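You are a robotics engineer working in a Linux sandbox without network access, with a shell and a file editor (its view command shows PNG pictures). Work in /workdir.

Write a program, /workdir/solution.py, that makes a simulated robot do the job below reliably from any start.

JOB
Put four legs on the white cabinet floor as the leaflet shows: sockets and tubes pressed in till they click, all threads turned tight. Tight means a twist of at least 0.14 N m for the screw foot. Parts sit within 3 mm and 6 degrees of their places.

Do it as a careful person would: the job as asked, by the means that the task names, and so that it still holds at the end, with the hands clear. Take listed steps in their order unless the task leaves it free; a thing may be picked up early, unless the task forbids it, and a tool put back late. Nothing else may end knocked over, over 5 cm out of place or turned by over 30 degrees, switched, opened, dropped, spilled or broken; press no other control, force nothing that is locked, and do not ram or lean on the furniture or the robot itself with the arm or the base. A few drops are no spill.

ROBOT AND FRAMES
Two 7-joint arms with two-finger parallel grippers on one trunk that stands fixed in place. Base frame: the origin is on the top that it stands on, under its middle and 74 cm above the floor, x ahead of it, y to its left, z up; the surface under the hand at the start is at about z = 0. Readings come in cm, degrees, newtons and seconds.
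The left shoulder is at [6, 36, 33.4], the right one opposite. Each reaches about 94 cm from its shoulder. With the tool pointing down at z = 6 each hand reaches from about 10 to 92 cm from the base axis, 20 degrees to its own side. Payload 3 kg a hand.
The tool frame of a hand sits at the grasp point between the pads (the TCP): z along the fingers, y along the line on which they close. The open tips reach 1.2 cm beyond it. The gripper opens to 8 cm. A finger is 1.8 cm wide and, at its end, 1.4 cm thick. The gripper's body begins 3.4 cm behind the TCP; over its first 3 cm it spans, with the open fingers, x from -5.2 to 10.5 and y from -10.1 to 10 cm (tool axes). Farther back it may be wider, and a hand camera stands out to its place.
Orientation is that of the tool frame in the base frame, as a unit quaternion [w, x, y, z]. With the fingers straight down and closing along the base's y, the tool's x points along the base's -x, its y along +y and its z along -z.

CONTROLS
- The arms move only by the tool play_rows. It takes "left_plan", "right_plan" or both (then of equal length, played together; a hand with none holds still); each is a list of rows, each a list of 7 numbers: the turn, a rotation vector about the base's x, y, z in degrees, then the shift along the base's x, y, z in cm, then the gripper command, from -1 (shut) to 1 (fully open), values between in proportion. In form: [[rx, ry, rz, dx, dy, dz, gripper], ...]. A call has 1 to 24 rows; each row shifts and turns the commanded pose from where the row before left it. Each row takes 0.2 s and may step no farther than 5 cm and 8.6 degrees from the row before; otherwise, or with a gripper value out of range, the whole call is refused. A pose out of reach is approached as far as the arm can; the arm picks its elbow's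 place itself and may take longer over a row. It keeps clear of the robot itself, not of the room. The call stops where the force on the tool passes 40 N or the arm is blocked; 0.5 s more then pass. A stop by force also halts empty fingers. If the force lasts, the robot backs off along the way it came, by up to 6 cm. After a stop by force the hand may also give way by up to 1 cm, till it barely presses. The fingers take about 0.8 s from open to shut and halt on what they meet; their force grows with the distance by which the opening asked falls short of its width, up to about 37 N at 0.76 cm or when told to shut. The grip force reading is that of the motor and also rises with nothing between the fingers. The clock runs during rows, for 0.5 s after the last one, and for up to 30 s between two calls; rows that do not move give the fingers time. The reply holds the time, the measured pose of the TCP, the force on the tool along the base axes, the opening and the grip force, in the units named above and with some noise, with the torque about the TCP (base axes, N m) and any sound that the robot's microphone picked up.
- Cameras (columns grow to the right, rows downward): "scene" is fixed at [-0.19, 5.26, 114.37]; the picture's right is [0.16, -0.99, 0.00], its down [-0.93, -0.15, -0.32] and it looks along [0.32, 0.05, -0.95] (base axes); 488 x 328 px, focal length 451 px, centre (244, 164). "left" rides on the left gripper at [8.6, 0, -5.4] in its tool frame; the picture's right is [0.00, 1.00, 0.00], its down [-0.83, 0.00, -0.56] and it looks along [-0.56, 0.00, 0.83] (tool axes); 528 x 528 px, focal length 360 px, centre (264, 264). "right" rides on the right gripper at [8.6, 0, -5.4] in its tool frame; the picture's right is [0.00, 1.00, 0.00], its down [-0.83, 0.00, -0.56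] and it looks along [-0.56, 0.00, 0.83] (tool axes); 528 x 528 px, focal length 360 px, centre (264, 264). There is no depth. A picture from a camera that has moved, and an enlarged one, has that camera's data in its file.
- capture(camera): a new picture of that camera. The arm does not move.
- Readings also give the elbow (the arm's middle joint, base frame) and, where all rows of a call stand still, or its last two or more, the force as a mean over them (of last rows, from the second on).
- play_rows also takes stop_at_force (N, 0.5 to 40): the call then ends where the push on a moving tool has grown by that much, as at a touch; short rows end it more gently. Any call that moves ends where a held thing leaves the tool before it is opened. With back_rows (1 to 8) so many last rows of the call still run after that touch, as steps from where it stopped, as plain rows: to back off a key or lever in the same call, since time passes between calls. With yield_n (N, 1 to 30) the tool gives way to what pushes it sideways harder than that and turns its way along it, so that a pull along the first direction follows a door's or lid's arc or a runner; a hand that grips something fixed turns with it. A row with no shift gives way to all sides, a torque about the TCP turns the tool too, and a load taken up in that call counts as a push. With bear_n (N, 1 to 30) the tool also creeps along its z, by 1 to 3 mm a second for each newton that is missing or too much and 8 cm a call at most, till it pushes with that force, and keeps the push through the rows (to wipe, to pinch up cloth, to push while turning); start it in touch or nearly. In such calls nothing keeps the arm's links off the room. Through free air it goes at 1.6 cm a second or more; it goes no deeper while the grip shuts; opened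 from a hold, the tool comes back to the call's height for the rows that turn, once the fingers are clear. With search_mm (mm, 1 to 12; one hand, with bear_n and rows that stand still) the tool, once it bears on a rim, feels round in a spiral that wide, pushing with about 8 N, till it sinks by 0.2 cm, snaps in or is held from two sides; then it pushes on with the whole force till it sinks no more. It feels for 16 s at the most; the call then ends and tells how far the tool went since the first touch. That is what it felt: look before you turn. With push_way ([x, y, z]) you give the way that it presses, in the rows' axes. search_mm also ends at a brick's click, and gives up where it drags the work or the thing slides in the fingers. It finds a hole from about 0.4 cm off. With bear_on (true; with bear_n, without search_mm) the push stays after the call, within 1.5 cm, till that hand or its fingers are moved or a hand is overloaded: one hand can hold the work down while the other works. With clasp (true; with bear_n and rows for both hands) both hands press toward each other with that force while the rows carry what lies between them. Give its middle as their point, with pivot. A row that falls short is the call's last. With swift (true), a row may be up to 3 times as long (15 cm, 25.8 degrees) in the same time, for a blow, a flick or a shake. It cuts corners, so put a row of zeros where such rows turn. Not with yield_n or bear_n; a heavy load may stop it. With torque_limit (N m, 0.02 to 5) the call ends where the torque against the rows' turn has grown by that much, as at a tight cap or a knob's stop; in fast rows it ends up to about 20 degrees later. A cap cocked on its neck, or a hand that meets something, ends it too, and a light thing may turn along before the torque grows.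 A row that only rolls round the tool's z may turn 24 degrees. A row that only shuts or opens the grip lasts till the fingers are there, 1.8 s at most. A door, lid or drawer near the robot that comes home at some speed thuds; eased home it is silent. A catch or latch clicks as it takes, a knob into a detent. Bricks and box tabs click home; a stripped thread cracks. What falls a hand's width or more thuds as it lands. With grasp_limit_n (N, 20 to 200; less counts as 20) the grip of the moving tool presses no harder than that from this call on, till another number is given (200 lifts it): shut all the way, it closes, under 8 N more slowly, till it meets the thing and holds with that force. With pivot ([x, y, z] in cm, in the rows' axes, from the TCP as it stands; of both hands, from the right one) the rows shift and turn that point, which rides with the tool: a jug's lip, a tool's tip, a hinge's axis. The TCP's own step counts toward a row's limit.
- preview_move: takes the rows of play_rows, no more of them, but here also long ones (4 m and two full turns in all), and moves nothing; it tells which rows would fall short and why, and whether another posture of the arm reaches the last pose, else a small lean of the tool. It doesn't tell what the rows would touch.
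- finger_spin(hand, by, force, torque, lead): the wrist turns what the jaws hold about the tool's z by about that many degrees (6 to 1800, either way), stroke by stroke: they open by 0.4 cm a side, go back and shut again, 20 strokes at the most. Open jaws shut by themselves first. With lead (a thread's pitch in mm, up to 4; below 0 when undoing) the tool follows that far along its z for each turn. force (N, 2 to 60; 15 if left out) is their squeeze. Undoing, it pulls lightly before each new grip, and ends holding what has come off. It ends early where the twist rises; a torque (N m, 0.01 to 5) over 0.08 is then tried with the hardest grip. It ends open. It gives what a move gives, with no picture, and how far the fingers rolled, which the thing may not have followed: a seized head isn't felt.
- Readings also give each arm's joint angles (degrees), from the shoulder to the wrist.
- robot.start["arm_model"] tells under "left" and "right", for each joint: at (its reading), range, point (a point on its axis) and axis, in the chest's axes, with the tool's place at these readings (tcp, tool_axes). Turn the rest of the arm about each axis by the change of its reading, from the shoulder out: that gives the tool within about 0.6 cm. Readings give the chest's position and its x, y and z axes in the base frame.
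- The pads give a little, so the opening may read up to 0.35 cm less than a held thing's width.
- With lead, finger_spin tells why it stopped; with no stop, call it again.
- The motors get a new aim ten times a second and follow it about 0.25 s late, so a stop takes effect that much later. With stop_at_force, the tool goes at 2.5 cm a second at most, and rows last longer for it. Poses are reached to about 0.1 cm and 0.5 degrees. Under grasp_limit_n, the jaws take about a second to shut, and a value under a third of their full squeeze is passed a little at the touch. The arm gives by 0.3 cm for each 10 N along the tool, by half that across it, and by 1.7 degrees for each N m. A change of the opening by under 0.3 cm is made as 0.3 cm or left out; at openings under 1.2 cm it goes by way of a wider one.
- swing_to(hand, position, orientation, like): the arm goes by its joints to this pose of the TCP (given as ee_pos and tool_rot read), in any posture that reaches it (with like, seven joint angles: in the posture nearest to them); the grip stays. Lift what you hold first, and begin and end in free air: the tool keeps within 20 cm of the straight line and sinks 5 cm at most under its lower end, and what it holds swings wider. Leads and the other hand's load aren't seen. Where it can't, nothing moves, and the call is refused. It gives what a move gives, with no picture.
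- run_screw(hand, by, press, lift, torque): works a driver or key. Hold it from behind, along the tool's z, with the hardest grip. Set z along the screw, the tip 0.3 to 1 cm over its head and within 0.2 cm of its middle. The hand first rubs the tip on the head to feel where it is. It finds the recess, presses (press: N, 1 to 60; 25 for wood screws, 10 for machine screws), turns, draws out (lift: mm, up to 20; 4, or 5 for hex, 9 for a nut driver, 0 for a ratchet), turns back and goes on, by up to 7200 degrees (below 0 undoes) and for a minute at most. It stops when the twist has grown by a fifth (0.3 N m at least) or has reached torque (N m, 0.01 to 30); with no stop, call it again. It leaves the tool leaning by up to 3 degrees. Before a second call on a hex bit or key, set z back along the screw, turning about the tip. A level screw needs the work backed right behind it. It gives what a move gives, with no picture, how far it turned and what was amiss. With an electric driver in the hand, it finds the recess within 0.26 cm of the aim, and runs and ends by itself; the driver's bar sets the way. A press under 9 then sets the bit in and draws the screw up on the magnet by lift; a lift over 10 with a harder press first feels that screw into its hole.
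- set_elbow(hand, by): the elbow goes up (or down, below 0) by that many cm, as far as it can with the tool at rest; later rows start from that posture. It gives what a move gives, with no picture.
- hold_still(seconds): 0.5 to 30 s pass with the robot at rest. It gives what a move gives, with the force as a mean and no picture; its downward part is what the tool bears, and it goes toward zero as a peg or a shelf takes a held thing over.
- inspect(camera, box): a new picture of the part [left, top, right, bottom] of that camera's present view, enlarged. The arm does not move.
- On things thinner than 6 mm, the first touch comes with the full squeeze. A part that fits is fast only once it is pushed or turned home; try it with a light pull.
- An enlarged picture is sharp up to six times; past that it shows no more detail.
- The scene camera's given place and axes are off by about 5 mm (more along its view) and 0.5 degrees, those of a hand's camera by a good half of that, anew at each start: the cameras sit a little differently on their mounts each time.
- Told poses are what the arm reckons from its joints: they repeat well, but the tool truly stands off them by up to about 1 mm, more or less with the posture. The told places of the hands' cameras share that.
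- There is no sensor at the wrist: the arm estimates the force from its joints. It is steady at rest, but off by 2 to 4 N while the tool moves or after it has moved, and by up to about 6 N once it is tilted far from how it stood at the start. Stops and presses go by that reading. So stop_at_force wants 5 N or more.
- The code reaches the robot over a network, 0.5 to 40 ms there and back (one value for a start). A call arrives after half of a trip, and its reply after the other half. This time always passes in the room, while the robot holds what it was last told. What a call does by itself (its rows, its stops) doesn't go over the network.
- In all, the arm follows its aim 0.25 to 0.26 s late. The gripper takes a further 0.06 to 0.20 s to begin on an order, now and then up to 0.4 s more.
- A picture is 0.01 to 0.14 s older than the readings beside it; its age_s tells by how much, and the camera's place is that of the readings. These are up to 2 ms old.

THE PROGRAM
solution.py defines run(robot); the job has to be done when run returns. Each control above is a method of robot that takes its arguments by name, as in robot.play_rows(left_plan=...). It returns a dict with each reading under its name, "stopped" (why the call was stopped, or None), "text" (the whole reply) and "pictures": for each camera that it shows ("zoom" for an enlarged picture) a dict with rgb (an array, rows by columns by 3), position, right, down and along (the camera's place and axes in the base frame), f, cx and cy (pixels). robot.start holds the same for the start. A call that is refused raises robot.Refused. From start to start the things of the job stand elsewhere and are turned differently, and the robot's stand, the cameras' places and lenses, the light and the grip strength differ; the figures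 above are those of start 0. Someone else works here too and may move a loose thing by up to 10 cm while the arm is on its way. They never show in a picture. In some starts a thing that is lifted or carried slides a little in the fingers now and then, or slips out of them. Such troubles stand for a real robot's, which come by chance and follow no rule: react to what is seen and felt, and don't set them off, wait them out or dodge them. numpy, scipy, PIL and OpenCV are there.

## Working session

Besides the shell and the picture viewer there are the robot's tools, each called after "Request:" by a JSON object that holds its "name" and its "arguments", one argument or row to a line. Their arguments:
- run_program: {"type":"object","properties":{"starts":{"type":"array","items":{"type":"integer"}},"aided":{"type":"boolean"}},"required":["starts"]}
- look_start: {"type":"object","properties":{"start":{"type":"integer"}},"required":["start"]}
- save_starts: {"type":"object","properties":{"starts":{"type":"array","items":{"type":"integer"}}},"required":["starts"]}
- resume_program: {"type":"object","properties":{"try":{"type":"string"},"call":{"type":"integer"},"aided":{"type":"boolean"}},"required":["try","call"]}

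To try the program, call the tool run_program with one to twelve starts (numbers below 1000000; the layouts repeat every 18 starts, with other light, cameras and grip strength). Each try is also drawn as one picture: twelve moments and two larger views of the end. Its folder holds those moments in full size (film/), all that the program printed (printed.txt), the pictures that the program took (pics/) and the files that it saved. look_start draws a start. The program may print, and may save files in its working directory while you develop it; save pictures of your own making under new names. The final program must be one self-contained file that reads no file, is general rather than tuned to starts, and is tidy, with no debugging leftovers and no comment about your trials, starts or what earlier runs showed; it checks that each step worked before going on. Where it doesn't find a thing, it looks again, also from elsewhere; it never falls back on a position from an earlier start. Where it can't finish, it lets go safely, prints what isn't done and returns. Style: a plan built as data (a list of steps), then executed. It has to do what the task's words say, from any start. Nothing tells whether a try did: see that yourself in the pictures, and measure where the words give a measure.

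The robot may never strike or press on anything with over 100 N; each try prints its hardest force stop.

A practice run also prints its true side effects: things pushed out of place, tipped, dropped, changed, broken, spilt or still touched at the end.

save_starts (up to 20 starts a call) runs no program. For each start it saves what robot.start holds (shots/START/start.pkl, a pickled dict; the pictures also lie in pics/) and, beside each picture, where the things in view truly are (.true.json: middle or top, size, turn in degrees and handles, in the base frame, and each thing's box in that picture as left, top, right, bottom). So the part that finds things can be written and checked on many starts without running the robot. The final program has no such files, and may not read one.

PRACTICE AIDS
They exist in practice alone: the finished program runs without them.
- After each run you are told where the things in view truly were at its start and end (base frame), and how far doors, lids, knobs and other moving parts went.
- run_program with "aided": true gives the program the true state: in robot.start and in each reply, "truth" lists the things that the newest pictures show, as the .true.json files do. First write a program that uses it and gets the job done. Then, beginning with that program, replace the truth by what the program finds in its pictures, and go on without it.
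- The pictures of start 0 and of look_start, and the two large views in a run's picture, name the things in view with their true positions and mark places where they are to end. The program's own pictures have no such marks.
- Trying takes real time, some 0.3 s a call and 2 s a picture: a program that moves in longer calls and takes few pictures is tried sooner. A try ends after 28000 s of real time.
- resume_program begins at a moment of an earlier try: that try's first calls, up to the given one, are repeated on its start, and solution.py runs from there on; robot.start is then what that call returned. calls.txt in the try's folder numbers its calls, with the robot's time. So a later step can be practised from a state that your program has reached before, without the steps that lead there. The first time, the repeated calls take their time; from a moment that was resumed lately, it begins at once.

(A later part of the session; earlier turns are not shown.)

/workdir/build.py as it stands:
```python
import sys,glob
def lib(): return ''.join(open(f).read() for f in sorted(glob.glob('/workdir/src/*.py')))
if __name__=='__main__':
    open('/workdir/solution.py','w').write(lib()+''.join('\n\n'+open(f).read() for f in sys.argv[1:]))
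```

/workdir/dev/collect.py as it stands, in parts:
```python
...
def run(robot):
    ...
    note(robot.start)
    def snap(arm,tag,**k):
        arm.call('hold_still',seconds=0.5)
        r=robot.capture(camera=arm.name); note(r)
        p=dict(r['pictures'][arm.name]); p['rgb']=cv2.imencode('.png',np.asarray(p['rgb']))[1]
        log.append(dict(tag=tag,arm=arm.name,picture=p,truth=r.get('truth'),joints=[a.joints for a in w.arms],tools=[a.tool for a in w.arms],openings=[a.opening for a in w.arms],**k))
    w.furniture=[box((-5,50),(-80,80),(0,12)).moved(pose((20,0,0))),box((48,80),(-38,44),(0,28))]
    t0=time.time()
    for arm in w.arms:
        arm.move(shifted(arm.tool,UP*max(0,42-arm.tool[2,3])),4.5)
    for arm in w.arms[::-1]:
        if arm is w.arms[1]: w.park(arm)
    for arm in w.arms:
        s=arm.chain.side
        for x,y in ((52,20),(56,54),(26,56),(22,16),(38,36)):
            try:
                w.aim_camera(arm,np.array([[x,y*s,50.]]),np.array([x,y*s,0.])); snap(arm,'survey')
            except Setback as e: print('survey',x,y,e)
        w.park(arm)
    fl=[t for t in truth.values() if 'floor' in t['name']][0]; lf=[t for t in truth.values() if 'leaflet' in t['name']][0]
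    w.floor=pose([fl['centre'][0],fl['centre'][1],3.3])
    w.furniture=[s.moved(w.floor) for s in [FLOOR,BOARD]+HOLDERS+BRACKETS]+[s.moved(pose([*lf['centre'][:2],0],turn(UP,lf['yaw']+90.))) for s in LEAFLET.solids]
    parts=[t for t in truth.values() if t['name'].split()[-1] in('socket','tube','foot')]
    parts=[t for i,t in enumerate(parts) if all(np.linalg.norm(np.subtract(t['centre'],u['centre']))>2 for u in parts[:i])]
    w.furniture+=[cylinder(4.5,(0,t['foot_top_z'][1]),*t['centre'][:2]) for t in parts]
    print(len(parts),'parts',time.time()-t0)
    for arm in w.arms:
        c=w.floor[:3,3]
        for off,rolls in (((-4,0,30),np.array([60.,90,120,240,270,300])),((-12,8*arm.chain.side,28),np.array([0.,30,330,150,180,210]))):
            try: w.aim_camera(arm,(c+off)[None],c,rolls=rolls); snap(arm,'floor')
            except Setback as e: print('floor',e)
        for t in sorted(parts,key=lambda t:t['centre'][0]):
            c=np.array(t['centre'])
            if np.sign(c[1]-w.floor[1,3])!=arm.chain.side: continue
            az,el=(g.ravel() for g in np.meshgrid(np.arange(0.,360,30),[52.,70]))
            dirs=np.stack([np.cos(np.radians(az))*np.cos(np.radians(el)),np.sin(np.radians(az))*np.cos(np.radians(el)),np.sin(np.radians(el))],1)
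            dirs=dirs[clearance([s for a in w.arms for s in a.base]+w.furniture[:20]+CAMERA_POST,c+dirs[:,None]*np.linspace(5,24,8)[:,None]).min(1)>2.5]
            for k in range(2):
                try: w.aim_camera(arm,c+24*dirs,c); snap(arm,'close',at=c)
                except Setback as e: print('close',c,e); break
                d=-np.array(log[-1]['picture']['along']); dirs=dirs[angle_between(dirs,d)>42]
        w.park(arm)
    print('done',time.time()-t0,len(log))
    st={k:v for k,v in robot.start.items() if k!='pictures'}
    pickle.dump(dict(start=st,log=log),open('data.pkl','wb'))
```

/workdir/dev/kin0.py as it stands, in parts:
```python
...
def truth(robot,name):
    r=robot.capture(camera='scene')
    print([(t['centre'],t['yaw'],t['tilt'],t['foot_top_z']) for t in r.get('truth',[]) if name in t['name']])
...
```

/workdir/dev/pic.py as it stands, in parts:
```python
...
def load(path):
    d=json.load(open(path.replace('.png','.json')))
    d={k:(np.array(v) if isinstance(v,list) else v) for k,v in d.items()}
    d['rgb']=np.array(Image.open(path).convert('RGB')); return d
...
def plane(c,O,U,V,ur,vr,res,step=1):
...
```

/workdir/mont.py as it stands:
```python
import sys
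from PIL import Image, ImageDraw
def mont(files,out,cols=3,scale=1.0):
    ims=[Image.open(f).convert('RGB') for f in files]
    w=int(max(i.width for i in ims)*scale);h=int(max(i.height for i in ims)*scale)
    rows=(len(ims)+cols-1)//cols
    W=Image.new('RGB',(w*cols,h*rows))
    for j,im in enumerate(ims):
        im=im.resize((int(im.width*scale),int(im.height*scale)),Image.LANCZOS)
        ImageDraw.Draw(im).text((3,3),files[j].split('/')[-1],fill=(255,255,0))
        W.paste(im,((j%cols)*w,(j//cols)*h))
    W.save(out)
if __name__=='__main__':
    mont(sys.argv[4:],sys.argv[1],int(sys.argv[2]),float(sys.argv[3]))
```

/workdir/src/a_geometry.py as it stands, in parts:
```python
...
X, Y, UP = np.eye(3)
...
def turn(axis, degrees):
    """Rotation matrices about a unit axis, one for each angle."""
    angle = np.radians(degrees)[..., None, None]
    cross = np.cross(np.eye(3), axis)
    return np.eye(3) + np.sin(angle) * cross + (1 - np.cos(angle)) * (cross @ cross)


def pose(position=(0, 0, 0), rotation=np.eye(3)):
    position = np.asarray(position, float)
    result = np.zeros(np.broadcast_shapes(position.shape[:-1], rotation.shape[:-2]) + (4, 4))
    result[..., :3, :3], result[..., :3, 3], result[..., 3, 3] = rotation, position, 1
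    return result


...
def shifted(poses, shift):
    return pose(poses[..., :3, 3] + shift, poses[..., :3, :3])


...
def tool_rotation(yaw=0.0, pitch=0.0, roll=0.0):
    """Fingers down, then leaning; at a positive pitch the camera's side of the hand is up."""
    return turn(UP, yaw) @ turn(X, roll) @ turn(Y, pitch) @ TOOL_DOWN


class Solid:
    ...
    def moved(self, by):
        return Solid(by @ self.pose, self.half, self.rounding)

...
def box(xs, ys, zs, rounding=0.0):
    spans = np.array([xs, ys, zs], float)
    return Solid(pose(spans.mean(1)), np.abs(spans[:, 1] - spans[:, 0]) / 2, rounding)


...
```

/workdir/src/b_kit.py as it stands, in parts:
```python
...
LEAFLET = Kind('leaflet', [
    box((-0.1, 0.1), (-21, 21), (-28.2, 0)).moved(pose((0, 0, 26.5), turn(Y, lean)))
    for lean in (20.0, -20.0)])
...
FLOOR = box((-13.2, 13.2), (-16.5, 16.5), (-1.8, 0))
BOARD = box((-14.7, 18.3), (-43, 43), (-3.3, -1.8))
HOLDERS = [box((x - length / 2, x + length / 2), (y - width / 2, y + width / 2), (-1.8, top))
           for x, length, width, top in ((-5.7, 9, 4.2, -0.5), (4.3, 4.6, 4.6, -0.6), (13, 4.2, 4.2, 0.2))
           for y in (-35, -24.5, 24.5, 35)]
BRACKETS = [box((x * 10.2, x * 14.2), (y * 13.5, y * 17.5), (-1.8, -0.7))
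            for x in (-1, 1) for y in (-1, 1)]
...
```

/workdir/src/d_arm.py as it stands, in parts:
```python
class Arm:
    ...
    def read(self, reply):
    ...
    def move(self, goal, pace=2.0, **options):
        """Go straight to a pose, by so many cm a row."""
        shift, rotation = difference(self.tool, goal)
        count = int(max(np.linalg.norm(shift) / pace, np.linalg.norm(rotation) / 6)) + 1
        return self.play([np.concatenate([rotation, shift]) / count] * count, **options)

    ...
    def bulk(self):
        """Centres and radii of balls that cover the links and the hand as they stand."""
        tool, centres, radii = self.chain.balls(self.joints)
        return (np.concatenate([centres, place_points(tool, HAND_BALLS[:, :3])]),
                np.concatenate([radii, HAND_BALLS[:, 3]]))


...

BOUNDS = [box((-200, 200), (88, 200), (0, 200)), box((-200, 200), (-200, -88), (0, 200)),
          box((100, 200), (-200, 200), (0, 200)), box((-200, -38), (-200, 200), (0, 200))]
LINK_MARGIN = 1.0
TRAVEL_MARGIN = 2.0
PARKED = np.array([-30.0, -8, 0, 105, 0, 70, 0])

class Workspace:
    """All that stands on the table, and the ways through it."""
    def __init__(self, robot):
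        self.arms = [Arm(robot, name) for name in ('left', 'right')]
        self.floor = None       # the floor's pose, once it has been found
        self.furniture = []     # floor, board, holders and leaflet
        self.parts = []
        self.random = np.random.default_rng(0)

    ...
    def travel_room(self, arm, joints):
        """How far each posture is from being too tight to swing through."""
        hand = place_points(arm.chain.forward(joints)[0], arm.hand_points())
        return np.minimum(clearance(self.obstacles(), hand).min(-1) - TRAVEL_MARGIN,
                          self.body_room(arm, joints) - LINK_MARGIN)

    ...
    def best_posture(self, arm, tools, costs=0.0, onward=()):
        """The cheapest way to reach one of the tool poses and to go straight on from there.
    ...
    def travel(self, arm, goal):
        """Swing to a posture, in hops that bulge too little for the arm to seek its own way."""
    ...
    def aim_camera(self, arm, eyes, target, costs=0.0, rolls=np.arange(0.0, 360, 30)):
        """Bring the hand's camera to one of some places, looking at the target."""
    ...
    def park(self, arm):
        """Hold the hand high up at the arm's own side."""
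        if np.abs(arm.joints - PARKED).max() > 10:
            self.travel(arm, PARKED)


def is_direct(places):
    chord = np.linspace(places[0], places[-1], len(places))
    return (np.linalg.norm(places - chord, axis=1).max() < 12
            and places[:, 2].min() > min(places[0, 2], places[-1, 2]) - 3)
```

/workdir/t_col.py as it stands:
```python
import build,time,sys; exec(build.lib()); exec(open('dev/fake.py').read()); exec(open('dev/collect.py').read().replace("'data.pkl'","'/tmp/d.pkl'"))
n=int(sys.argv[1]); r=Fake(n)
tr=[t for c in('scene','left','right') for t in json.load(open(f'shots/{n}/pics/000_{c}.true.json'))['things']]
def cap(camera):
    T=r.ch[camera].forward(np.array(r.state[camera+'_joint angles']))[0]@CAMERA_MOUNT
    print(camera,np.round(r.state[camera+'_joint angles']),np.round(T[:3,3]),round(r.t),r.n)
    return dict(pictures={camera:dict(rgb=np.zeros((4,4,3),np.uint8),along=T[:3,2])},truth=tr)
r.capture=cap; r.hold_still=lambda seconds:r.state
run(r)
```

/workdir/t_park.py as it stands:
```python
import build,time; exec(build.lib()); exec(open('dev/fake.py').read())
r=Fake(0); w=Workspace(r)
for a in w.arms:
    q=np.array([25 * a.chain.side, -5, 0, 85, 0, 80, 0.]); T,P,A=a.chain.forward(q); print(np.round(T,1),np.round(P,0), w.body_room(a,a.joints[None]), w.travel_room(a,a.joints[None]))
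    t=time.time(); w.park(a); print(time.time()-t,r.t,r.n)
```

Request:
{"name": "run_program", "arguments": {
  "starts": [2,12,7],
  "aided": true
}}

```text
start 2: the program crashed; ended at 19 s after 15 calls; force stops 2, the hardest at 40 N; side effects: none; picture: runs/018_start2/film.png
truly, at the start (base frame, cm): leg socket middle [23.0, 26.5, 3.8], turned -90.0 degrees; leg socket middle [25.6, 44.5, 3.6], turned -88.0 degrees; leg socket middle [24.9, -44.0, 2.0], turned -74.0 degrees; leg socket middle [26.3, -30.7, 3.8], turned 33.0 degrees; leg tube middle [34.9, 30.7, 3.2], turned -144.0 degrees; leg tube middle [16.7, 49.4, 1.7], turned 49.0 degrees; leg tube middle [2.1, -22.6, 1.7], turned -162.0 degrees; leg tube middle [37.8, -30.7, 3.2], turned 157.0 degrees; screw foot middle [41.7, 26.5, 3.8], turned -90.0 degrees; screw foot middle [46.0, 34.0, 3.8], turned -25.0 degrees; screw foot middle [41.7, -22.5, 3.8], turned -90.0 degrees; screw foot middle [49.4, -40.1, 1.9], turned 55.0 degrees; leg leaflet middle [60.7, 0.2, 13.3], turned -92.0 degrees; cabinet floor middle [28.7, 2.0, 2.4], turned -90.0 degrees; leg kit board middle [30.5, 2.0, 1.8], turned -90.0 degrees
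truly, at the end (base frame, cm): leg socket middle [23.0, 26.5, 3.8], turned -90.0 degrees; leg socket middle [25.6, 44.5, 3.6], turned -88.0 degrees; leg socket middle [24.9, -44.0, 2.0], turned -74.0 degrees; leg socket middle [26.3, -30.7, 3.8], turned 33.0 degrees; leg tube middle [34.9, 30.7, 3.2], turned -144.0 degrees; leg tube middle [16.7, 49.4, 1.7], turned 49.0 degrees; leg tube middle [2.1, -22.6, 1.7], turned -162.0 degrees; leg tube middle [37.8, -30.7, 3.2], turned 157.0 degrees; screw foot middle [41.7, 26.5, 3.8], turned -90.0 degrees; screw foot middle [46.0, 34.0, 3.8], turned -25.0 degrees; screw foot middle [41.7, -22.5, 3.8], turned -90.0 degrees; screw foot middle [49.4, -40.1, 1.9], turned 55.0 degrees
survey 56 54 the left arm was stopped on its way: stopped (left hand): the force on the tool passed its limit at 40 N (the readings are from after the stop); the commanded pose is now the measured one
survey 26 56 the left arm was stopped on its way: stopped (left hand): the arm was blocked; the commanded pose is now the measured one
Traceback (most recent call last):
  File "solution.py", line 673, in run
    w.park(arm)
    ~~~~~~^^^^^
  File "solution.py", line 639, in park
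    self.travel(arm, PARKED)
    ~~~~~~~~~~~^^^^^^^^^^^^^
  File "solution.py", line 618, in travel
    arm.swing(line[reach])
    ~~~~~~~~~^^^^^^^^^^^^^
  File "solution.py", line 470, in swing
    raise Setback(f'the {self.name} arm was stopped on its way: {stopped}')
<run_path>.Setback: the left arm was stopped on its way: stopped (left hand): the force on the tool passed its limit at 40 N (the readings are from after the stop); the commanded pose is now the measured one

start 12: the program crashed; ended at 76 s after 70 calls; force stops 2, the hardest at 40 N; side effects: none; picture: runs/018_start12/film.png
truly, at the start (base frame, cm): leg socket middle [28.0, 36.5, 3.8], turned -90.0 degrees; leg socket middle [28.0, 47.0, 3.8], turned -90.0 degrees; leg socket middle [28.0, -12.5, 3.8], turned -90.0 degrees; leg socket middle [14.4, -19.8, 2.4], turned 152.0 degrees; leg tube middle [38.5, 40.6, 3.2], turned -89.0 degrees; leg tube middle [38.0, 53.9, 3.2], turned -95.0 degrees; leg tube middle [40.0, -8.5, 3.2], turned -94.0 degrees; leg tube middle [40.9, -29.4, 3.2], turned 75.0 degrees; screw foot middle [46.1, 39.6, 3.8], turned 151.0 degrees; screw foot middle [46.6, 54.1, 3.8], turned 179.0 degrees; screw foot middle [46.7, -17.9, 3.8], turned 111.0 degrees; screw foot middle [47.5, -29.3, 3.8], turned 120.0 degrees; leg leaflet middle [65.3, 13.8, 13.3], turned -91.0 degrees; cabinet floor middle [33.7, 12.0, 2.4], turned -90.0 degrees; leg kit board middle [35.5, 12.0, 1.8], turned -90.0 degrees
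truly, at the end (base frame, cm): leg socket middle [28.0, 36.5, 3.8], turned -90.0 degrees; leg socket middle [28.0, 47.0, 3.8], turned -90.0 degrees; leg socket middle [28.0, -12.5, 3.8], turned -90.0 degrees; leg socket middle [14.4, -19.8, 2.4], turned 152.0 degrees; leg tube middle [38.5, 40.6, 3.2], turned -89.0 degrees; leg tube middle [38.0, 53.9, 3.2], turned -95.0 degrees; leg tube middle [40.0, -8.5, 3.2], turned -94.0 degrees; leg tube middle [40.9, -29.4, 3.2], turned 75.0 degrees; screw foot middle [46.1, 39.6, 3.8], turned 151.0 degrees; screw foot middle [46.6, 54.1, 3.8], turned 179.0 degrees; screw foot middle [46.7, -17.9, 3.8], turned 111.0 degrees; screw foot middle [47.5, -29.3, 3.8], turned 120.0 degrees
12 parts 43.14029908180237
close [28.  47.   3.8] the left arm was stopped on its way: stopped (left hand): the force on the tool passed its limit at 40 N (the readings are from after the stop); the commanded pose is now the measured one
close [38.  53.9  3.2] the left arm was stopped on its way: stopped (left hand): the arm was blocked; the commanded pose is now the measured one
close [46.6 54.1  3.8] the left arm was stopped on its way: stopped (left hand): the arm was blocked; the commanded pose is now the measured one
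Traceback (most recent call last):
  File "solution.py", line 696, in run
    w.park(arm)
    ~~~~~~^^^^^
  File "solution.py", line 639, in park
    self.travel(arm, PARKED)
    ~~~~~~~~~~~^^^^^^^^^^^^^
  File "solution.py", line 618, in travel
    arm.swing(line[reach])
    ~~~~~~~~~^^^^^^^^^^^^^
  File "solution.py", line 470, in swing
    raise Setback(f'the {self.name} arm was stopped on its way: {stopped}')
<run_path>.Setback: the left arm was stopped on its way: stopped (left hand): the force on the tool passed its limit at 40 N (the readings are from after the stop); the commanded pose is now the measured one

start 7: the program crashed; ended at 17 s after 15 calls; force stops 1, the hardest at 40 N; side effects: none; picture: runs/018_start7/film.png
truly, at the start (base frame, cm): leg socket middle [28.0, 16.5, 3.8], turned -90.0 degrees; leg socket middle [33.4, 34.4, 3.6], turned -105.0 degrees; leg socket middle [19.4, -41.3, 3.6], turned 170.0 degrees; leg socket middle [24.6, -50.6, 3.6], turned 87.0 degrees; leg tube middle [48.7, 22.8, 3.2], turned -89.0 degrees; leg tube middle [38.0, 27.0, 5.6], turned -90.0 degrees; leg tube middle [26.3, -27.7, 3.2], turned -97.0 degrees; leg tube middle [38.0, -43.0, 5.6], turned -90.0 degrees; screw foot middle [45.3, 13.4, 3.8], turned 11.0 degrees; screw foot middle [49.5, 31.6, 3.8], turned 8.0 degrees; screw foot middle [49.9, -32.9, 3.8], turned -112.0 degrees; screw foot middle [42.4, -50.7, 3.8], turned 14.0 degrees; leg leaflet middle [64.6, -10.1, 13.3], turned -92.0 degrees; cabinet floor middle [33.7, -8.0, 2.4], turned -90.0 degrees; leg kit board middle [35.5, -8.0, 1.8], turned -90.0 degrees
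truly, at the end (base frame, cm): leg socket middle [28.0, 16.5, 3.8], turned -90.0 degrees; leg socket middle [33.4, 34.4, 3.6], turned -105.0 degrees; leg socket middle [19.4, -41.3, 3.6], turned 170.0 degrees; leg socket middle [24.6, -50.6, 3.6], turned 87.0 degrees; leg tube middle [48.7, 22.8, 3.2], turned -89.0 degrees; leg tube middle [38.0, 27.0, 5.6], turned -90.0 degrees; leg tube middle [26.3, -27.7, 3.2], turned -97.0 degrees; leg tube middle [38.0, -43.0, 5.6], turned -90.0 degrees; screw foot middle [45.3, 13.4, 3.8], turned 11.0 degrees; screw foot middle [49.5, 31.6, 3.8], turned 8.0 degrees; screw foot middle [49.9, -32.9, 3.8], turned -112.0 degrees; screw foot middle [42.4, -50.7, 3.8], turned 14.0 degrees
survey 56 54 the left arm was stopped on its way: stopped (left hand): the arm was blocked (hand on something outside); the commanded pose is now the measured one
survey 26 56 the left arm was stopped on its way: stopped (left hand): the arm was blocked; the commanded pose is now the measured one
Traceback (most recent call last):
  File "solution.py", line 673, in run
    w.park(arm)
    ~~~~~~^^^^^
  File "solution.py", line 639, in park
    self.travel(arm, PARKED)
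    ~~~~~~~~~~~^^^^^^^^^^^^^
  File "solution.py", line 618, in travel
    arm.swing(line[reach])
    ~~~~~~~~~^^^^^^^^^^^^^
  File "solution.py", line 470, in swing
    raise Setback(f'the {self.name} arm was stopped on its way: {stopped}')
<run_path>.Setback: the left arm was stopped on its way: stopped (left hand): the force on the tool passed its limit at 40 N (the readings are from after the stop); the commanded pose is now the measured one
```

```bash
cd /workdir; ls runs/*/data.pkl; du -sh runs; df -h /workdir | tail -1
```

```text
134M	runs
/dev/vda        252G  1.6G   80G   2% /ls: cannot access 'runs/*/data.pkl': No such file or directory
```

View /workdir/runs/018_start7/film.png

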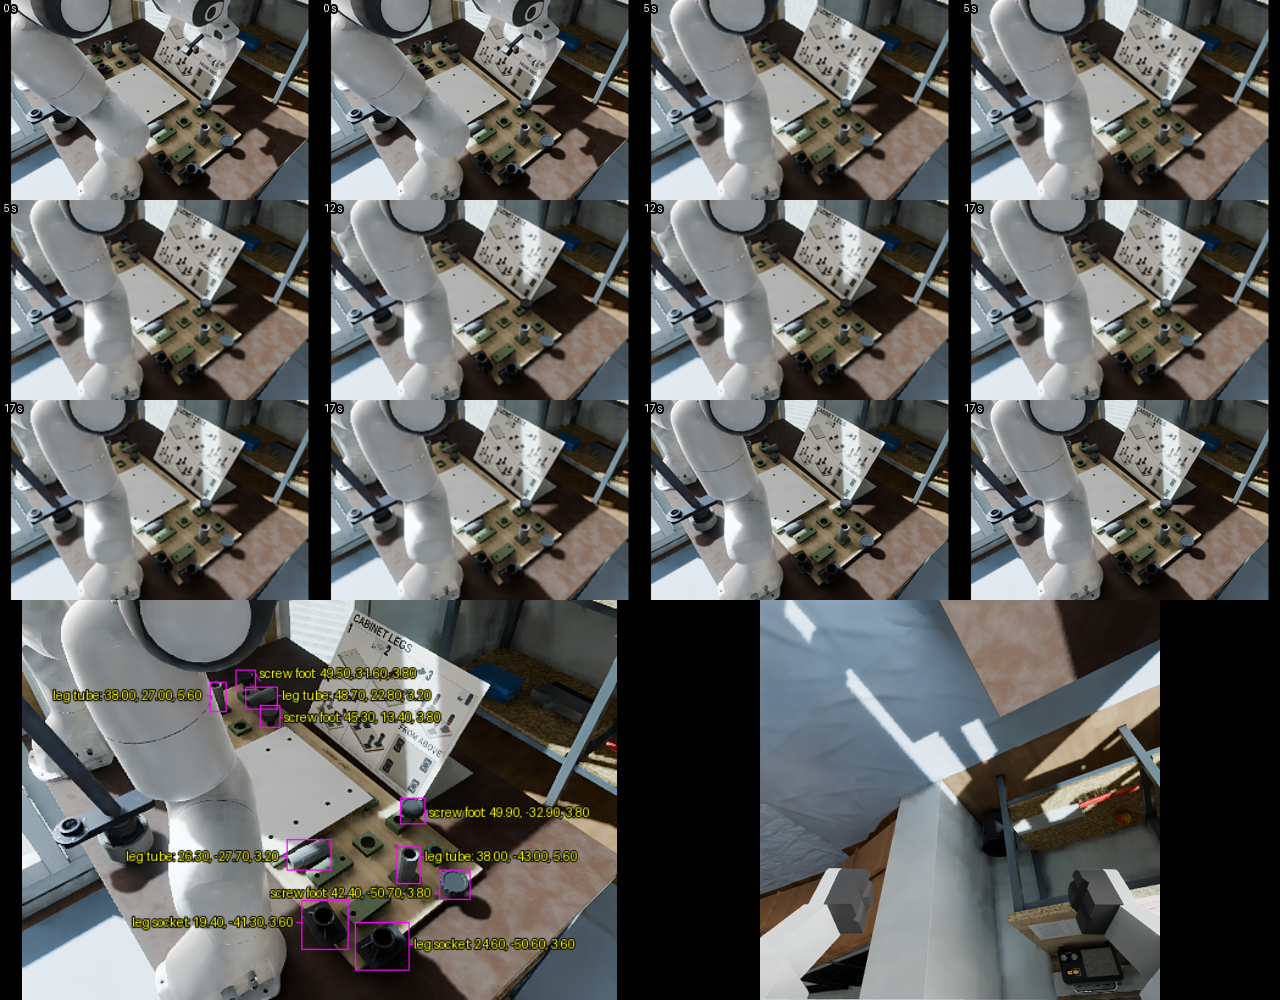

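View /workdir/runs/018_start12/film.png

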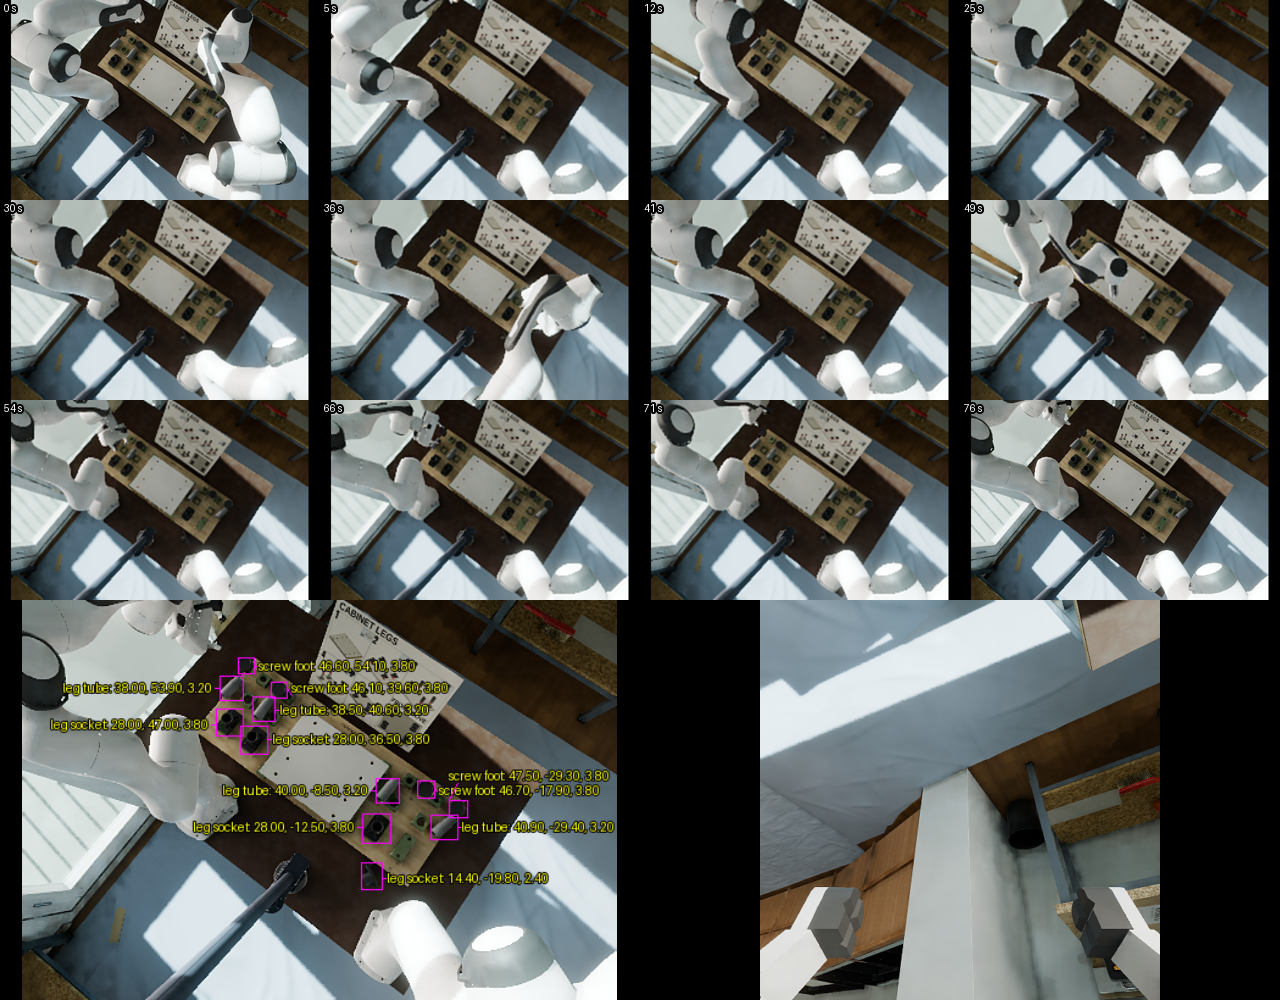

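```bash
cd /workdir && ls runs/018_start*/pics | tr '\n' ' ' | sed 's/[0-9]*_[a-z]*.json//g'; cat > t.py <<'E'
import sys; sys.path.insert(0,'dev'); from pic import *
import glob
ims=[]
for f in ['runs/006_start2/pics/002_left.png']+sorted(glob.glob('runs/018_start12/pics/*_left.png'))[2:4]+sorted(glob.glob('runs/018_start7/pics/*_left.png'))[1:2]+sorted(glob.glob('runs/018_start12/pics/*_right.png'))[2:4]:
    c=load(f); print(f,c['position'])
    s=1 if 'left' in f else -1
    ims.append(plane(c,(0,0,0),(0,1,0),(1,0,0),(20,90) if s>0 else (-90,-20),(-20,90),0.2,10))
Image.fromarray(np.vstack([np.hstack(ims[:3]),np.hstack(ims[3:])])).save('pics/m1.png')
E
python t.py
```

```text
runs/018_start12/pics:  000_left.png  000_right.png  000_scene.png  007_left.png  011_left.png  014_left.png  018_left.png  021_left.png  026_right.png  030_right.png  033_right.png  037_right.png  040_right.png  046_left.png  050_left.png  053_left.png  057_left.png  060_left.png  066_left.png  069_left.png  073_left.png  076_left.png  080_left.png  runs/018_start2/pics:  000_left.png  000_right.png  000_scene.png  007_left.png  013_left.png  016_left.png  runs/018_start7/pics:  000_left.png  000_right.png  000_scene.png  007_left.png  013_left.png  016_left.png runs/006_start2/pics/002_left.png [30.85 45.05 49.29]
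runs/018_start12/pics/011_left.png [56.07 53.9  50.02]
runs/018_start12/pics/014_left.png [26.05 55.96 50.05]
runs/018_start7/pics/007_left.png [51.99 20.   50.02]
runs/018_start12/pics/030_right.png [ 55.95 -53.94  50.06]
runs/018_start12/pics/033_right.png [ 25.95 -55.94  50.07]
```

View /workdir/pics/m1.png

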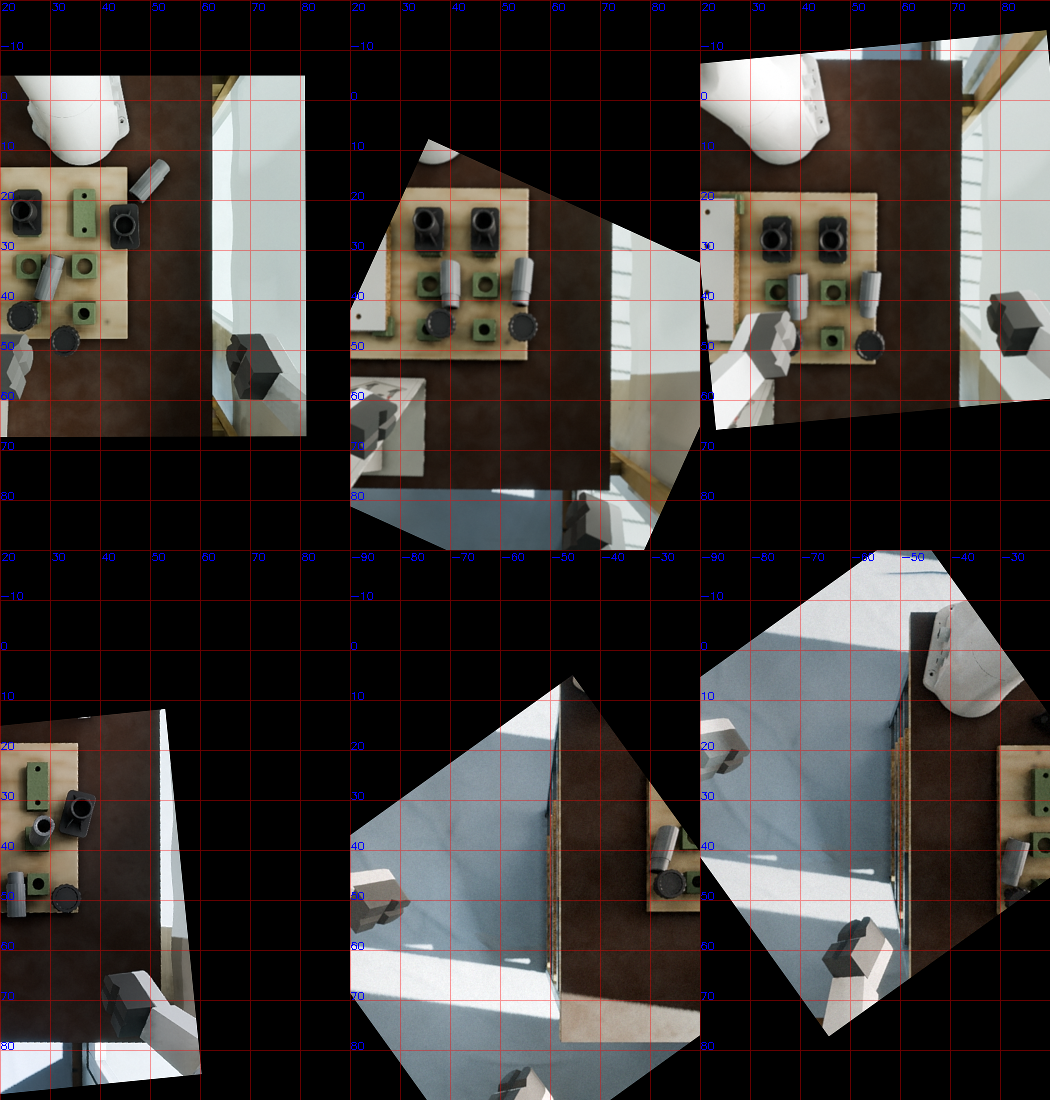

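```bash
cd /workdir && python mont.py pics/m1.png 3 1 runs/018_start12/pics/011_left.png runs/018_start12/pics/014_left.png runs/018_start12/pics/069_left.png runs/018_start7/pics/013_left.png runs/018_start2/pics/013_left.png runs/018_start12/pics/080_left.png; for f in runs/018_start12/pics/0{11,14,69,80}_left.json runs/018_start7/pics/01{3,6}_left.json runs/018_start2/pics/01{3,6}_left.json; do python -c "
import json,sys;d=json.load(open('$f'));print('$f',d['position'],d['right'],d['along'])"; done
```

```text
runs/018_start12/pics/011_left.json [56.07, 53.9, 50.02] [0.4139, 0.9103, -0.0013] [0.0022, -0.0024, -1.0]
runs/018_start12/pics/014_left.json [26.05, 55.96, 50.05] [-0.0944, 0.9956, 0.0023] [-0.0011, 0.0022, -1.0]
runs/018_start12/pics/069_left.json [31.17, 53.31, 22.21] [-0.9473, -0.2424, -0.2094] [0.3101, -0.5308, -0.7887]
runs/018_start12/pics/080_left.json [50.75, 46.91, 26.39] [-0.9818, -0.1392, 0.1291] [-0.1657, 0.2964, -0.9406]
runs/018_start7/pics/013_left.json [21.96, 15.94, 50.06] [0.411, 0.9117, -0.0003] [0.0009, -0.0008, -1.0]
runs/018_start7/pics/016_left.json [37.94, 35.95, 50.01] [-0.1003, 0.9949, 0.0031] [0.0012, 0.0033, -1.0]
runs/018_start2/pics/013_left.json [22.02, 15.99, 50.05] [0.4099, 0.9121, 0.0006] [0.0006, 0.0004, -1.0]
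runs/018_start2/pics/016_left.json [38.06, 35.93, 50.06] [-0.1024, 0.9948, -0.0] [0.0019, 0.0002, -1.0]
```

View /workdir/pics/m1.png

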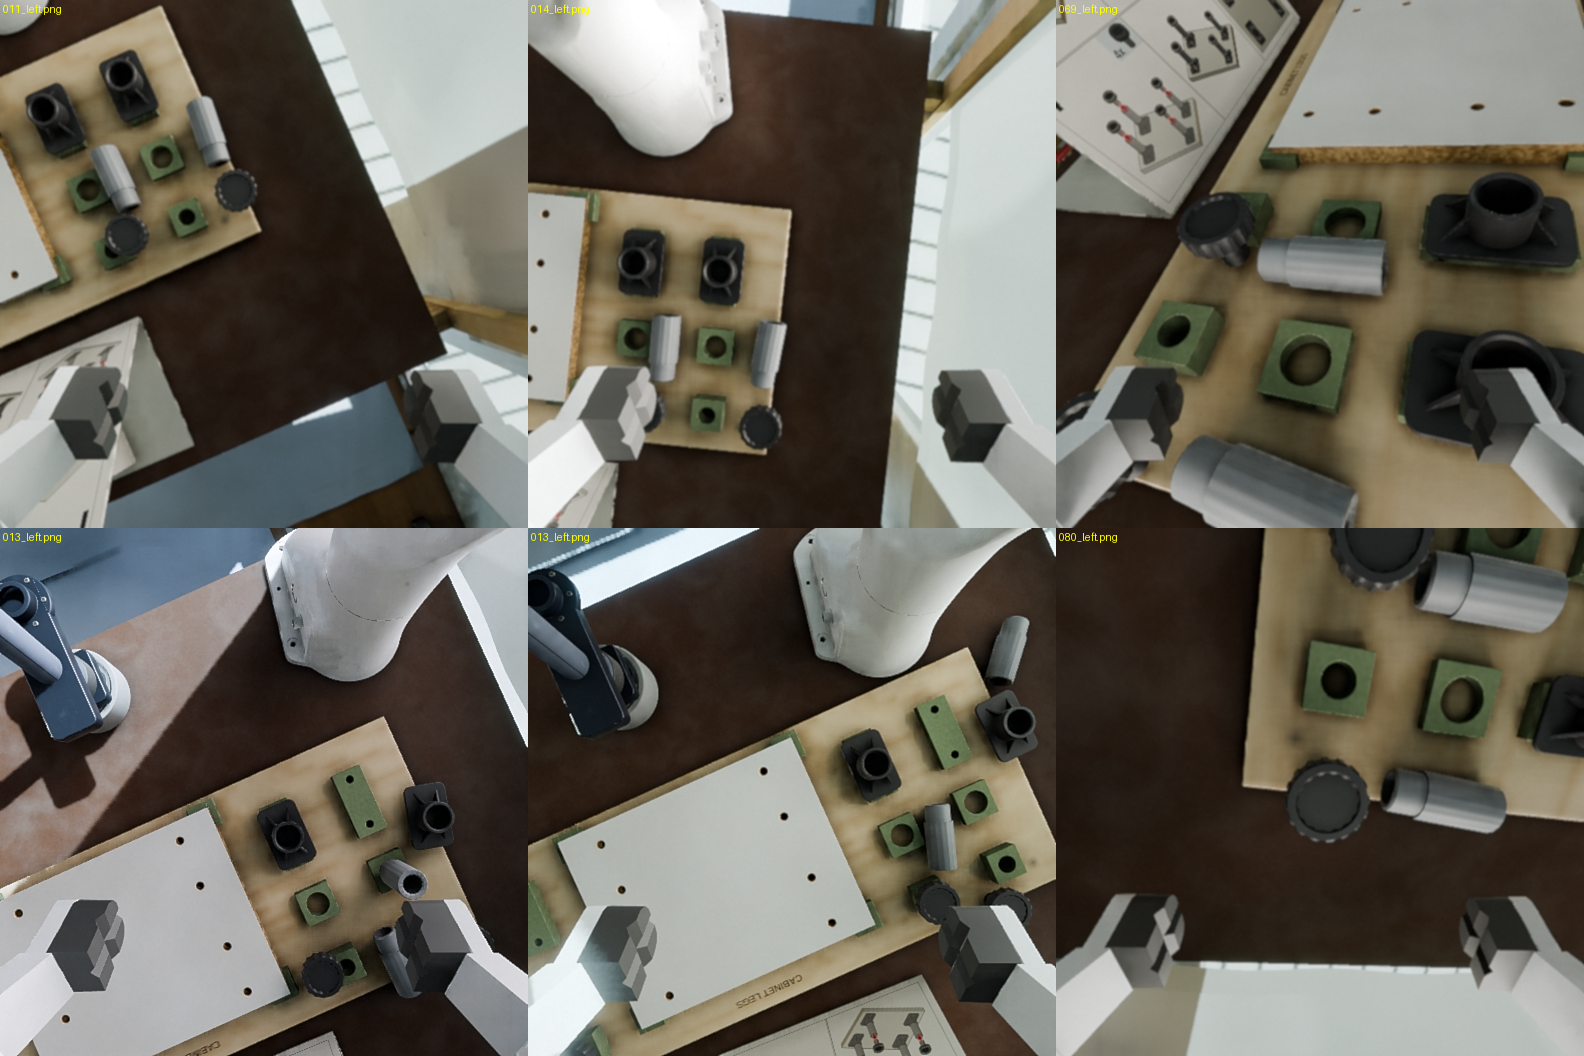

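```bash
cd /workdir && cat > dev/wall.py <<'E'
def run(robot):
    w=Workspace(robot); a=w.arms[0]
    w.furniture=[box((-5,50),(-80,80),(0,10)).moved(pose((20,0,0))),box((55,80),(-38,36),(0,28)),box((-50,100),(71,100),(0,200))]
    for x,z in ((34,14),(60,14),(34,35),(20,40)):
        T=pose((x,58,z),tool_rotation(0))
        f=w.best_posture(a,T[None],onward=[shifted(T[None],20*Y)]) or w.best_posture(a,T[None])
        if not f: print('none',x,z); continue
        w.travel(a,f[2][0])
        s=a.move(shifted(T,22*Y),1.0,stop_at_force=7); print(x,z,np.round(a.tool[:3,3],2),a.force,s and s[:90])
        c,r=a.bulk(); print(' links to',np.round((c[:33,1]+r[:33]).max(),1))
        if z==14 and x==34: robot.capture(camera='scene')
        a.move(T)
E
python build.py dev/wall.py
```

```text
(no output)
```

Request:
{"name": "run_program", "arguments": {
  "starts": [15],
  "aided": true
}}

```text
start 15: the program ran to its end; ended at 43 s after 20 calls; force stops 0; side effects: none; picture: runs/019_start15/film.png
truly, at the start (base frame, cm): leg socket middle [28.0, 36.5, 3.8], turned -90.0 degrees; leg socket middle [30.0, 55.2, 2.8], turned 166.0 degrees; leg socket middle [23.8, -13.0, 3.8], turned -2.0 degrees; leg socket middle [21.2, -24.5, 3.5], turned -6.0 degrees; leg tube middle [43.8, 42.2, 3.2], turned 119.0 degrees; leg tube middle [34.0, 69.3, 1.7], turned 121.0 degrees; leg tube middle [39.8, -18.1, 3.2], turned 58.0 degrees; leg tube middle [48.5, -28.3, 3.2], turned 137.0 degrees; screw foot middle [46.7, 36.5, 3.8], turned -90.0 degrees; screw foot middle [49.4, 54.3, 3.8], turned 173.0 degrees; screw foot middle [47.2, -17.6, 3.8], turned -41.0 degrees; screw foot middle [39.3, -28.7, 3.8], turned 90.0 degrees; leg leaflet middle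 [65.5, 14.3, 13.3], turned -88.0 degrees; cabinet floor middle [33.7, 12.0, 2.4], turned -90.0 degrees; leg kit board middle [35.5, 12.0, 1.8], turned -90.0 degrees
truly, at the end (base frame, cm): leg socket middle [28.0, 36.5, 3.8], turned -90.0 degrees; leg socket middle [30.0, 55.2, 2.8], turned 166.0 degrees; leg socket middle [23.8, -13.0, 3.8], turned -2.0 degrees; leg socket middle [21.2, -24.5, 3.5], turned -6.0 degrees; leg tube middle [43.8, 42.2, 3.2], turned 119.0 degrees; leg tube middle [34.0, 69.3, 1.7], turned 121.0 degrees; leg tube middle [39.8, -18.1, 3.2], turned 58.0 degrees; leg tube middle [48.5, -28.3, 3.2], turned 137.0 degrees; screw foot middle [46.7, 36.5, 3.8], turned -90.0 degrees; screw foot middle [49.4, 54.3, 3.8], turned 173.0 degrees; screw foot middle [47.2, -17.6, 3.8], turned -41.0 degrees; screw foot middle [39.3, -28.7, 3.8], turned 90.0 degrees; leg leaflet middle [65.5, 14.3, 13.3], turned -88.0 degrees; cabinet floor middle [33.7, 12.0, 2.4], turned -90.0 degrees; leg kit board middle [35.5, 12.0, 1.8], turned -90.0 degrees
34 14 [33.95 67.88 13.99] [-1.2  0.1  0. ] stopped in row 11 (left hand): the force on the tool changed by as much as was asked; the 
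 links to 73.3
60 14 [59.97 67.86 14.  ] [ 0.4 -0.1  0.9] stopped in row 12 (left hand): the force on the tool changed by as much as was asked; the 
 links to 73.9
34 35 [34.01 67.86 34.95] [-1.1 -0.3  1.3] stopped in row 11 (left hand): the force on the tool changed by as much as was asked; the 
 links to 73.9
20 40 [19.92 67.87 40.03] [-0.8 -0.1 -0.6] stopped in row 11 (left hand): the force on the tool changed by as much as was asked; the 
 links to 72.8
```

```bash
cd /workdir && python - <<'E'
p='/workdir/src/d_arm.py'; s=open(p).read()
s=s.replace('''BOUNDS = [box((-200, 200), (88, 200), (0, 200)), box((-200, 200), (-200, -88), (0, 200)),
          box((100, 200), (-200, 200), (0, 200)), box((-200, -38), (-200, 200), (0, 200))]
''','''BOUNDS = [box((-200, 200), (-200, -88), (0, 200)), box((100, 200), (-200, 200), (0, 200)),
          box((-200, -38), (-200, 200), (0, 200))]
''')
s=s.replace("PARKED = np.array([-30.0, -8, 0, 105, 0, 70, 0])","PARKED = np.array([0.0, -32, 0, 105, 0, 75, 0])")
s=s.replace("self.furniture = []     # floor, board, holders and leaflet","self.furniture = []     # floor, board, holders, leaflet and the screen on the left")
s=s.replace('''def is_direct(places):''','''def screen_at(y):
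    return box((-200, 200), (y, 200), (0, 200))


def is_direct(places):''')
open(p,'w').write(s)
p='/workdir/dev/collect.py'; s=open(p).read()
a=s.index("    w.furniture=[box((-5,50)"); b=s.index("    parts=[t for t in truth.values()")
s=s[:a]+'''    L,R=w.arms
    c,r=L.bulk(); w.furniture=[box((15,60),(-80,80),(0,12)),box((48,80),(-38,44),(0,28)),screen_at(max(56,(c[:,1]+r).max()+2))]
    t0=time.time()
    for arm in w.arms:
        arm.move(shifted(arm.tool,UP*max(0,42-arm.tool[2,3])),4.5)
    w.park(R)
    w.aim_camera(L,np.array([[36,10,50.]]),np.array([36,10,0.])); snap(L,'first')
    fl=[t for t in truth.values() if 'floor' in t['name']][0]; lf=[t for t in truth.values() if 'leaflet' in t['name']][0]
    w.floor=pose([fl['centre'][0],fl['centre'][1],3.3]); F=w.floor[:3,3]*[1,1,0]
    w.furniture[-1]=screen_at(F[1]+65.5)
    for arm in w.arms:
        s=arm.chain.side
        for x,y,z in ((20,14,50),(20,42,50),(4,32,42),(-12,42,50),(-12,14,50)):
            try:
                w.aim_camera(arm,F+np.array([[x,y*s,z]]),F+np.array([x,y*s,0.])); snap(arm,'survey')
            except Setback as e: print('survey',x,y,e)
        if arm is L: w.park(arm)
    w.furniture=[s.moved(w.floor) for s in [FLOOR,BOARD]+HOLDERS+BRACKETS]+[s.moved(pose([*lf['centre'][:2],0],turn(UP,lf['yaw']+90.))) for s in LEAFLET.solids]+w.furniture[-1:]
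'''+s[b:]
s=s.replace("""    for arm in w.arms:
        c=w.floor""","""    for arm in w.arms[::-1]:
        c=w.floor""").replace("w.furniture[:20]","w.furniture[:21]")
s=s.replace("""        w.park(arm)
    print('done'""","""        try: w.park(arm)
        except Setback as e: print('park',e); break
    print('done'""")
open(p,'w').write(s)
E
python t_park.py | head -12; sed -i "s/print(camera,np.round/0 and print(camera,np.round/" t_col.py; for n in 2 7 12 15; do python t_col.py $n; done
```

```text
[[-0.9  0.4  0.3 57.9]
 [ 0.4  0.9 -0.1 11.8]
 [-0.3  0.  -0.9 64. ]
 [ 0.   0.   0.   1. ]] [[ 6. 36. 33.]
 [ 6. 36. 33.]
 [ 4. 37. 65.]
 [11. 34. 66.]
 [44. 18. 80.]
 [44. 18. 80.]
 [55. 13. 73.]] [3.7] [2.]
0.031052350997924805 1.8046511627906976 1
[[ -0.9   0.4   0.3  57.9]
12 parts 0.5099334716796875
close [ 24.9 -44.    2. ] no free way was found for the right arm
close [ 26.3 -30.7   3.8] no free way was found for the right arm
close [ 37.8 -30.7   3.2] no free way was found for the right arm
done 37.37546229362488 33
12 parts 0.5540165901184082
done 2.2193546295166016 39
12 parts 0.4993135929107666
done 2.3044931888580322 39
12 parts 0.5741000175476074
done 2.428466796875 39
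```

```bash
cd /workdir && cat > t.py <<'E'
import sys; sys.argv=['',2]
src=open('t_col.py').read().replace("run(r)\n","")
exec(src)
old=Workspace.route
def route(self,arm,goal):
    t=time.time()
    try: p=old(self,arm,goal)
    except Setback:
        print('FAIL',np.round(arm.joints),np.round(goal),self.travel_room(arm,np.array([arm.joints,goal])),np.round(self.travel_room(arm,np.linspace(arm.joints,goal,20)),1),time.time()-t); raise
    if time.time()-t>.3: print(np.round(arm.joints),np.round(p),time.time()-t)
    return p
Workspace.route=route
run(r)
E
python t.py
```

```text
12 parts 0.5198378562927246
[ 51.  19.   0. 148.  20.  85.   5.] [[ 69. -15. -14. 168.  -8.  71.  -0.]
 [ 84. -93.   2. 168.   0. 103.  12.]
 [ 94. -30.  64. 160.  -9.  87.   4.]
 [ 29. -34. 117. 146.  13.  84.   5.]] 6.7077765464782715
FAIL [ 29. -34. 117. 146.  13.  84.   5.] [-38.   7.  38. 147. -12.  77.  53.] [1.94207369 1.79087985] [ 1.9 -0.3 -3.9 -7.1 -8.7 -8.3 -9.4 -9.1 -8.1 -4.  -1.4 -0.3  2.   2.
  2.   2.   2.   2.   2.   1.8] 7.491918563842773
close [ 24.9 -44.    2. ] no free way was found for the right arm
FAIL [ 29. -34. 117. 146.  13.  84.   5.] [ -5.  25.  66. 147. -39.  96.  37.] [1.94207369 2.        ] [ 1.9  0.6 -0.7 -2.2 -4.2 -6.1 -8.3 -8.2 -8.6 -8.9 -8.9 -8.5 -7.5 -7.7
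 -5.  -2.2  0.6  2.   2.   2. ] 7.2534379959106445
close [ 26.3 -30.7   3.8] no free way was found for the right arm
FAIL [ 29. -34. 117. 146.  13.  84.   5.] [-27.  10.  67. 144. -39.  79.   5.] [1.94207369 2.        ] [ 1.9 -0.2 -2.2 -4.6 -6.8 -8.7 -7.9 -9.2 -9.1 -9.6 -9.2 -6.7 -3.6 -1.7
 -0.3  2.   2.   2.   2.   2. ] 6.863855838775635
close [ 37.8 -30.7   3.2] no free way was found for the right arm
[ 29. -34. 117. 146.  13.  84.   5.] [[ 81. -93.  69. 168.  37.  82. -53.]
 [ 67. -72.  16. 168. -13.  86.  25.]
 [  3. -79.  61. 168.  10.  86.  35.]
 [-29. -15.  69. 150.  -6.  52.  37.]] 5.42607569694519
done 35.72101616859436 33
```

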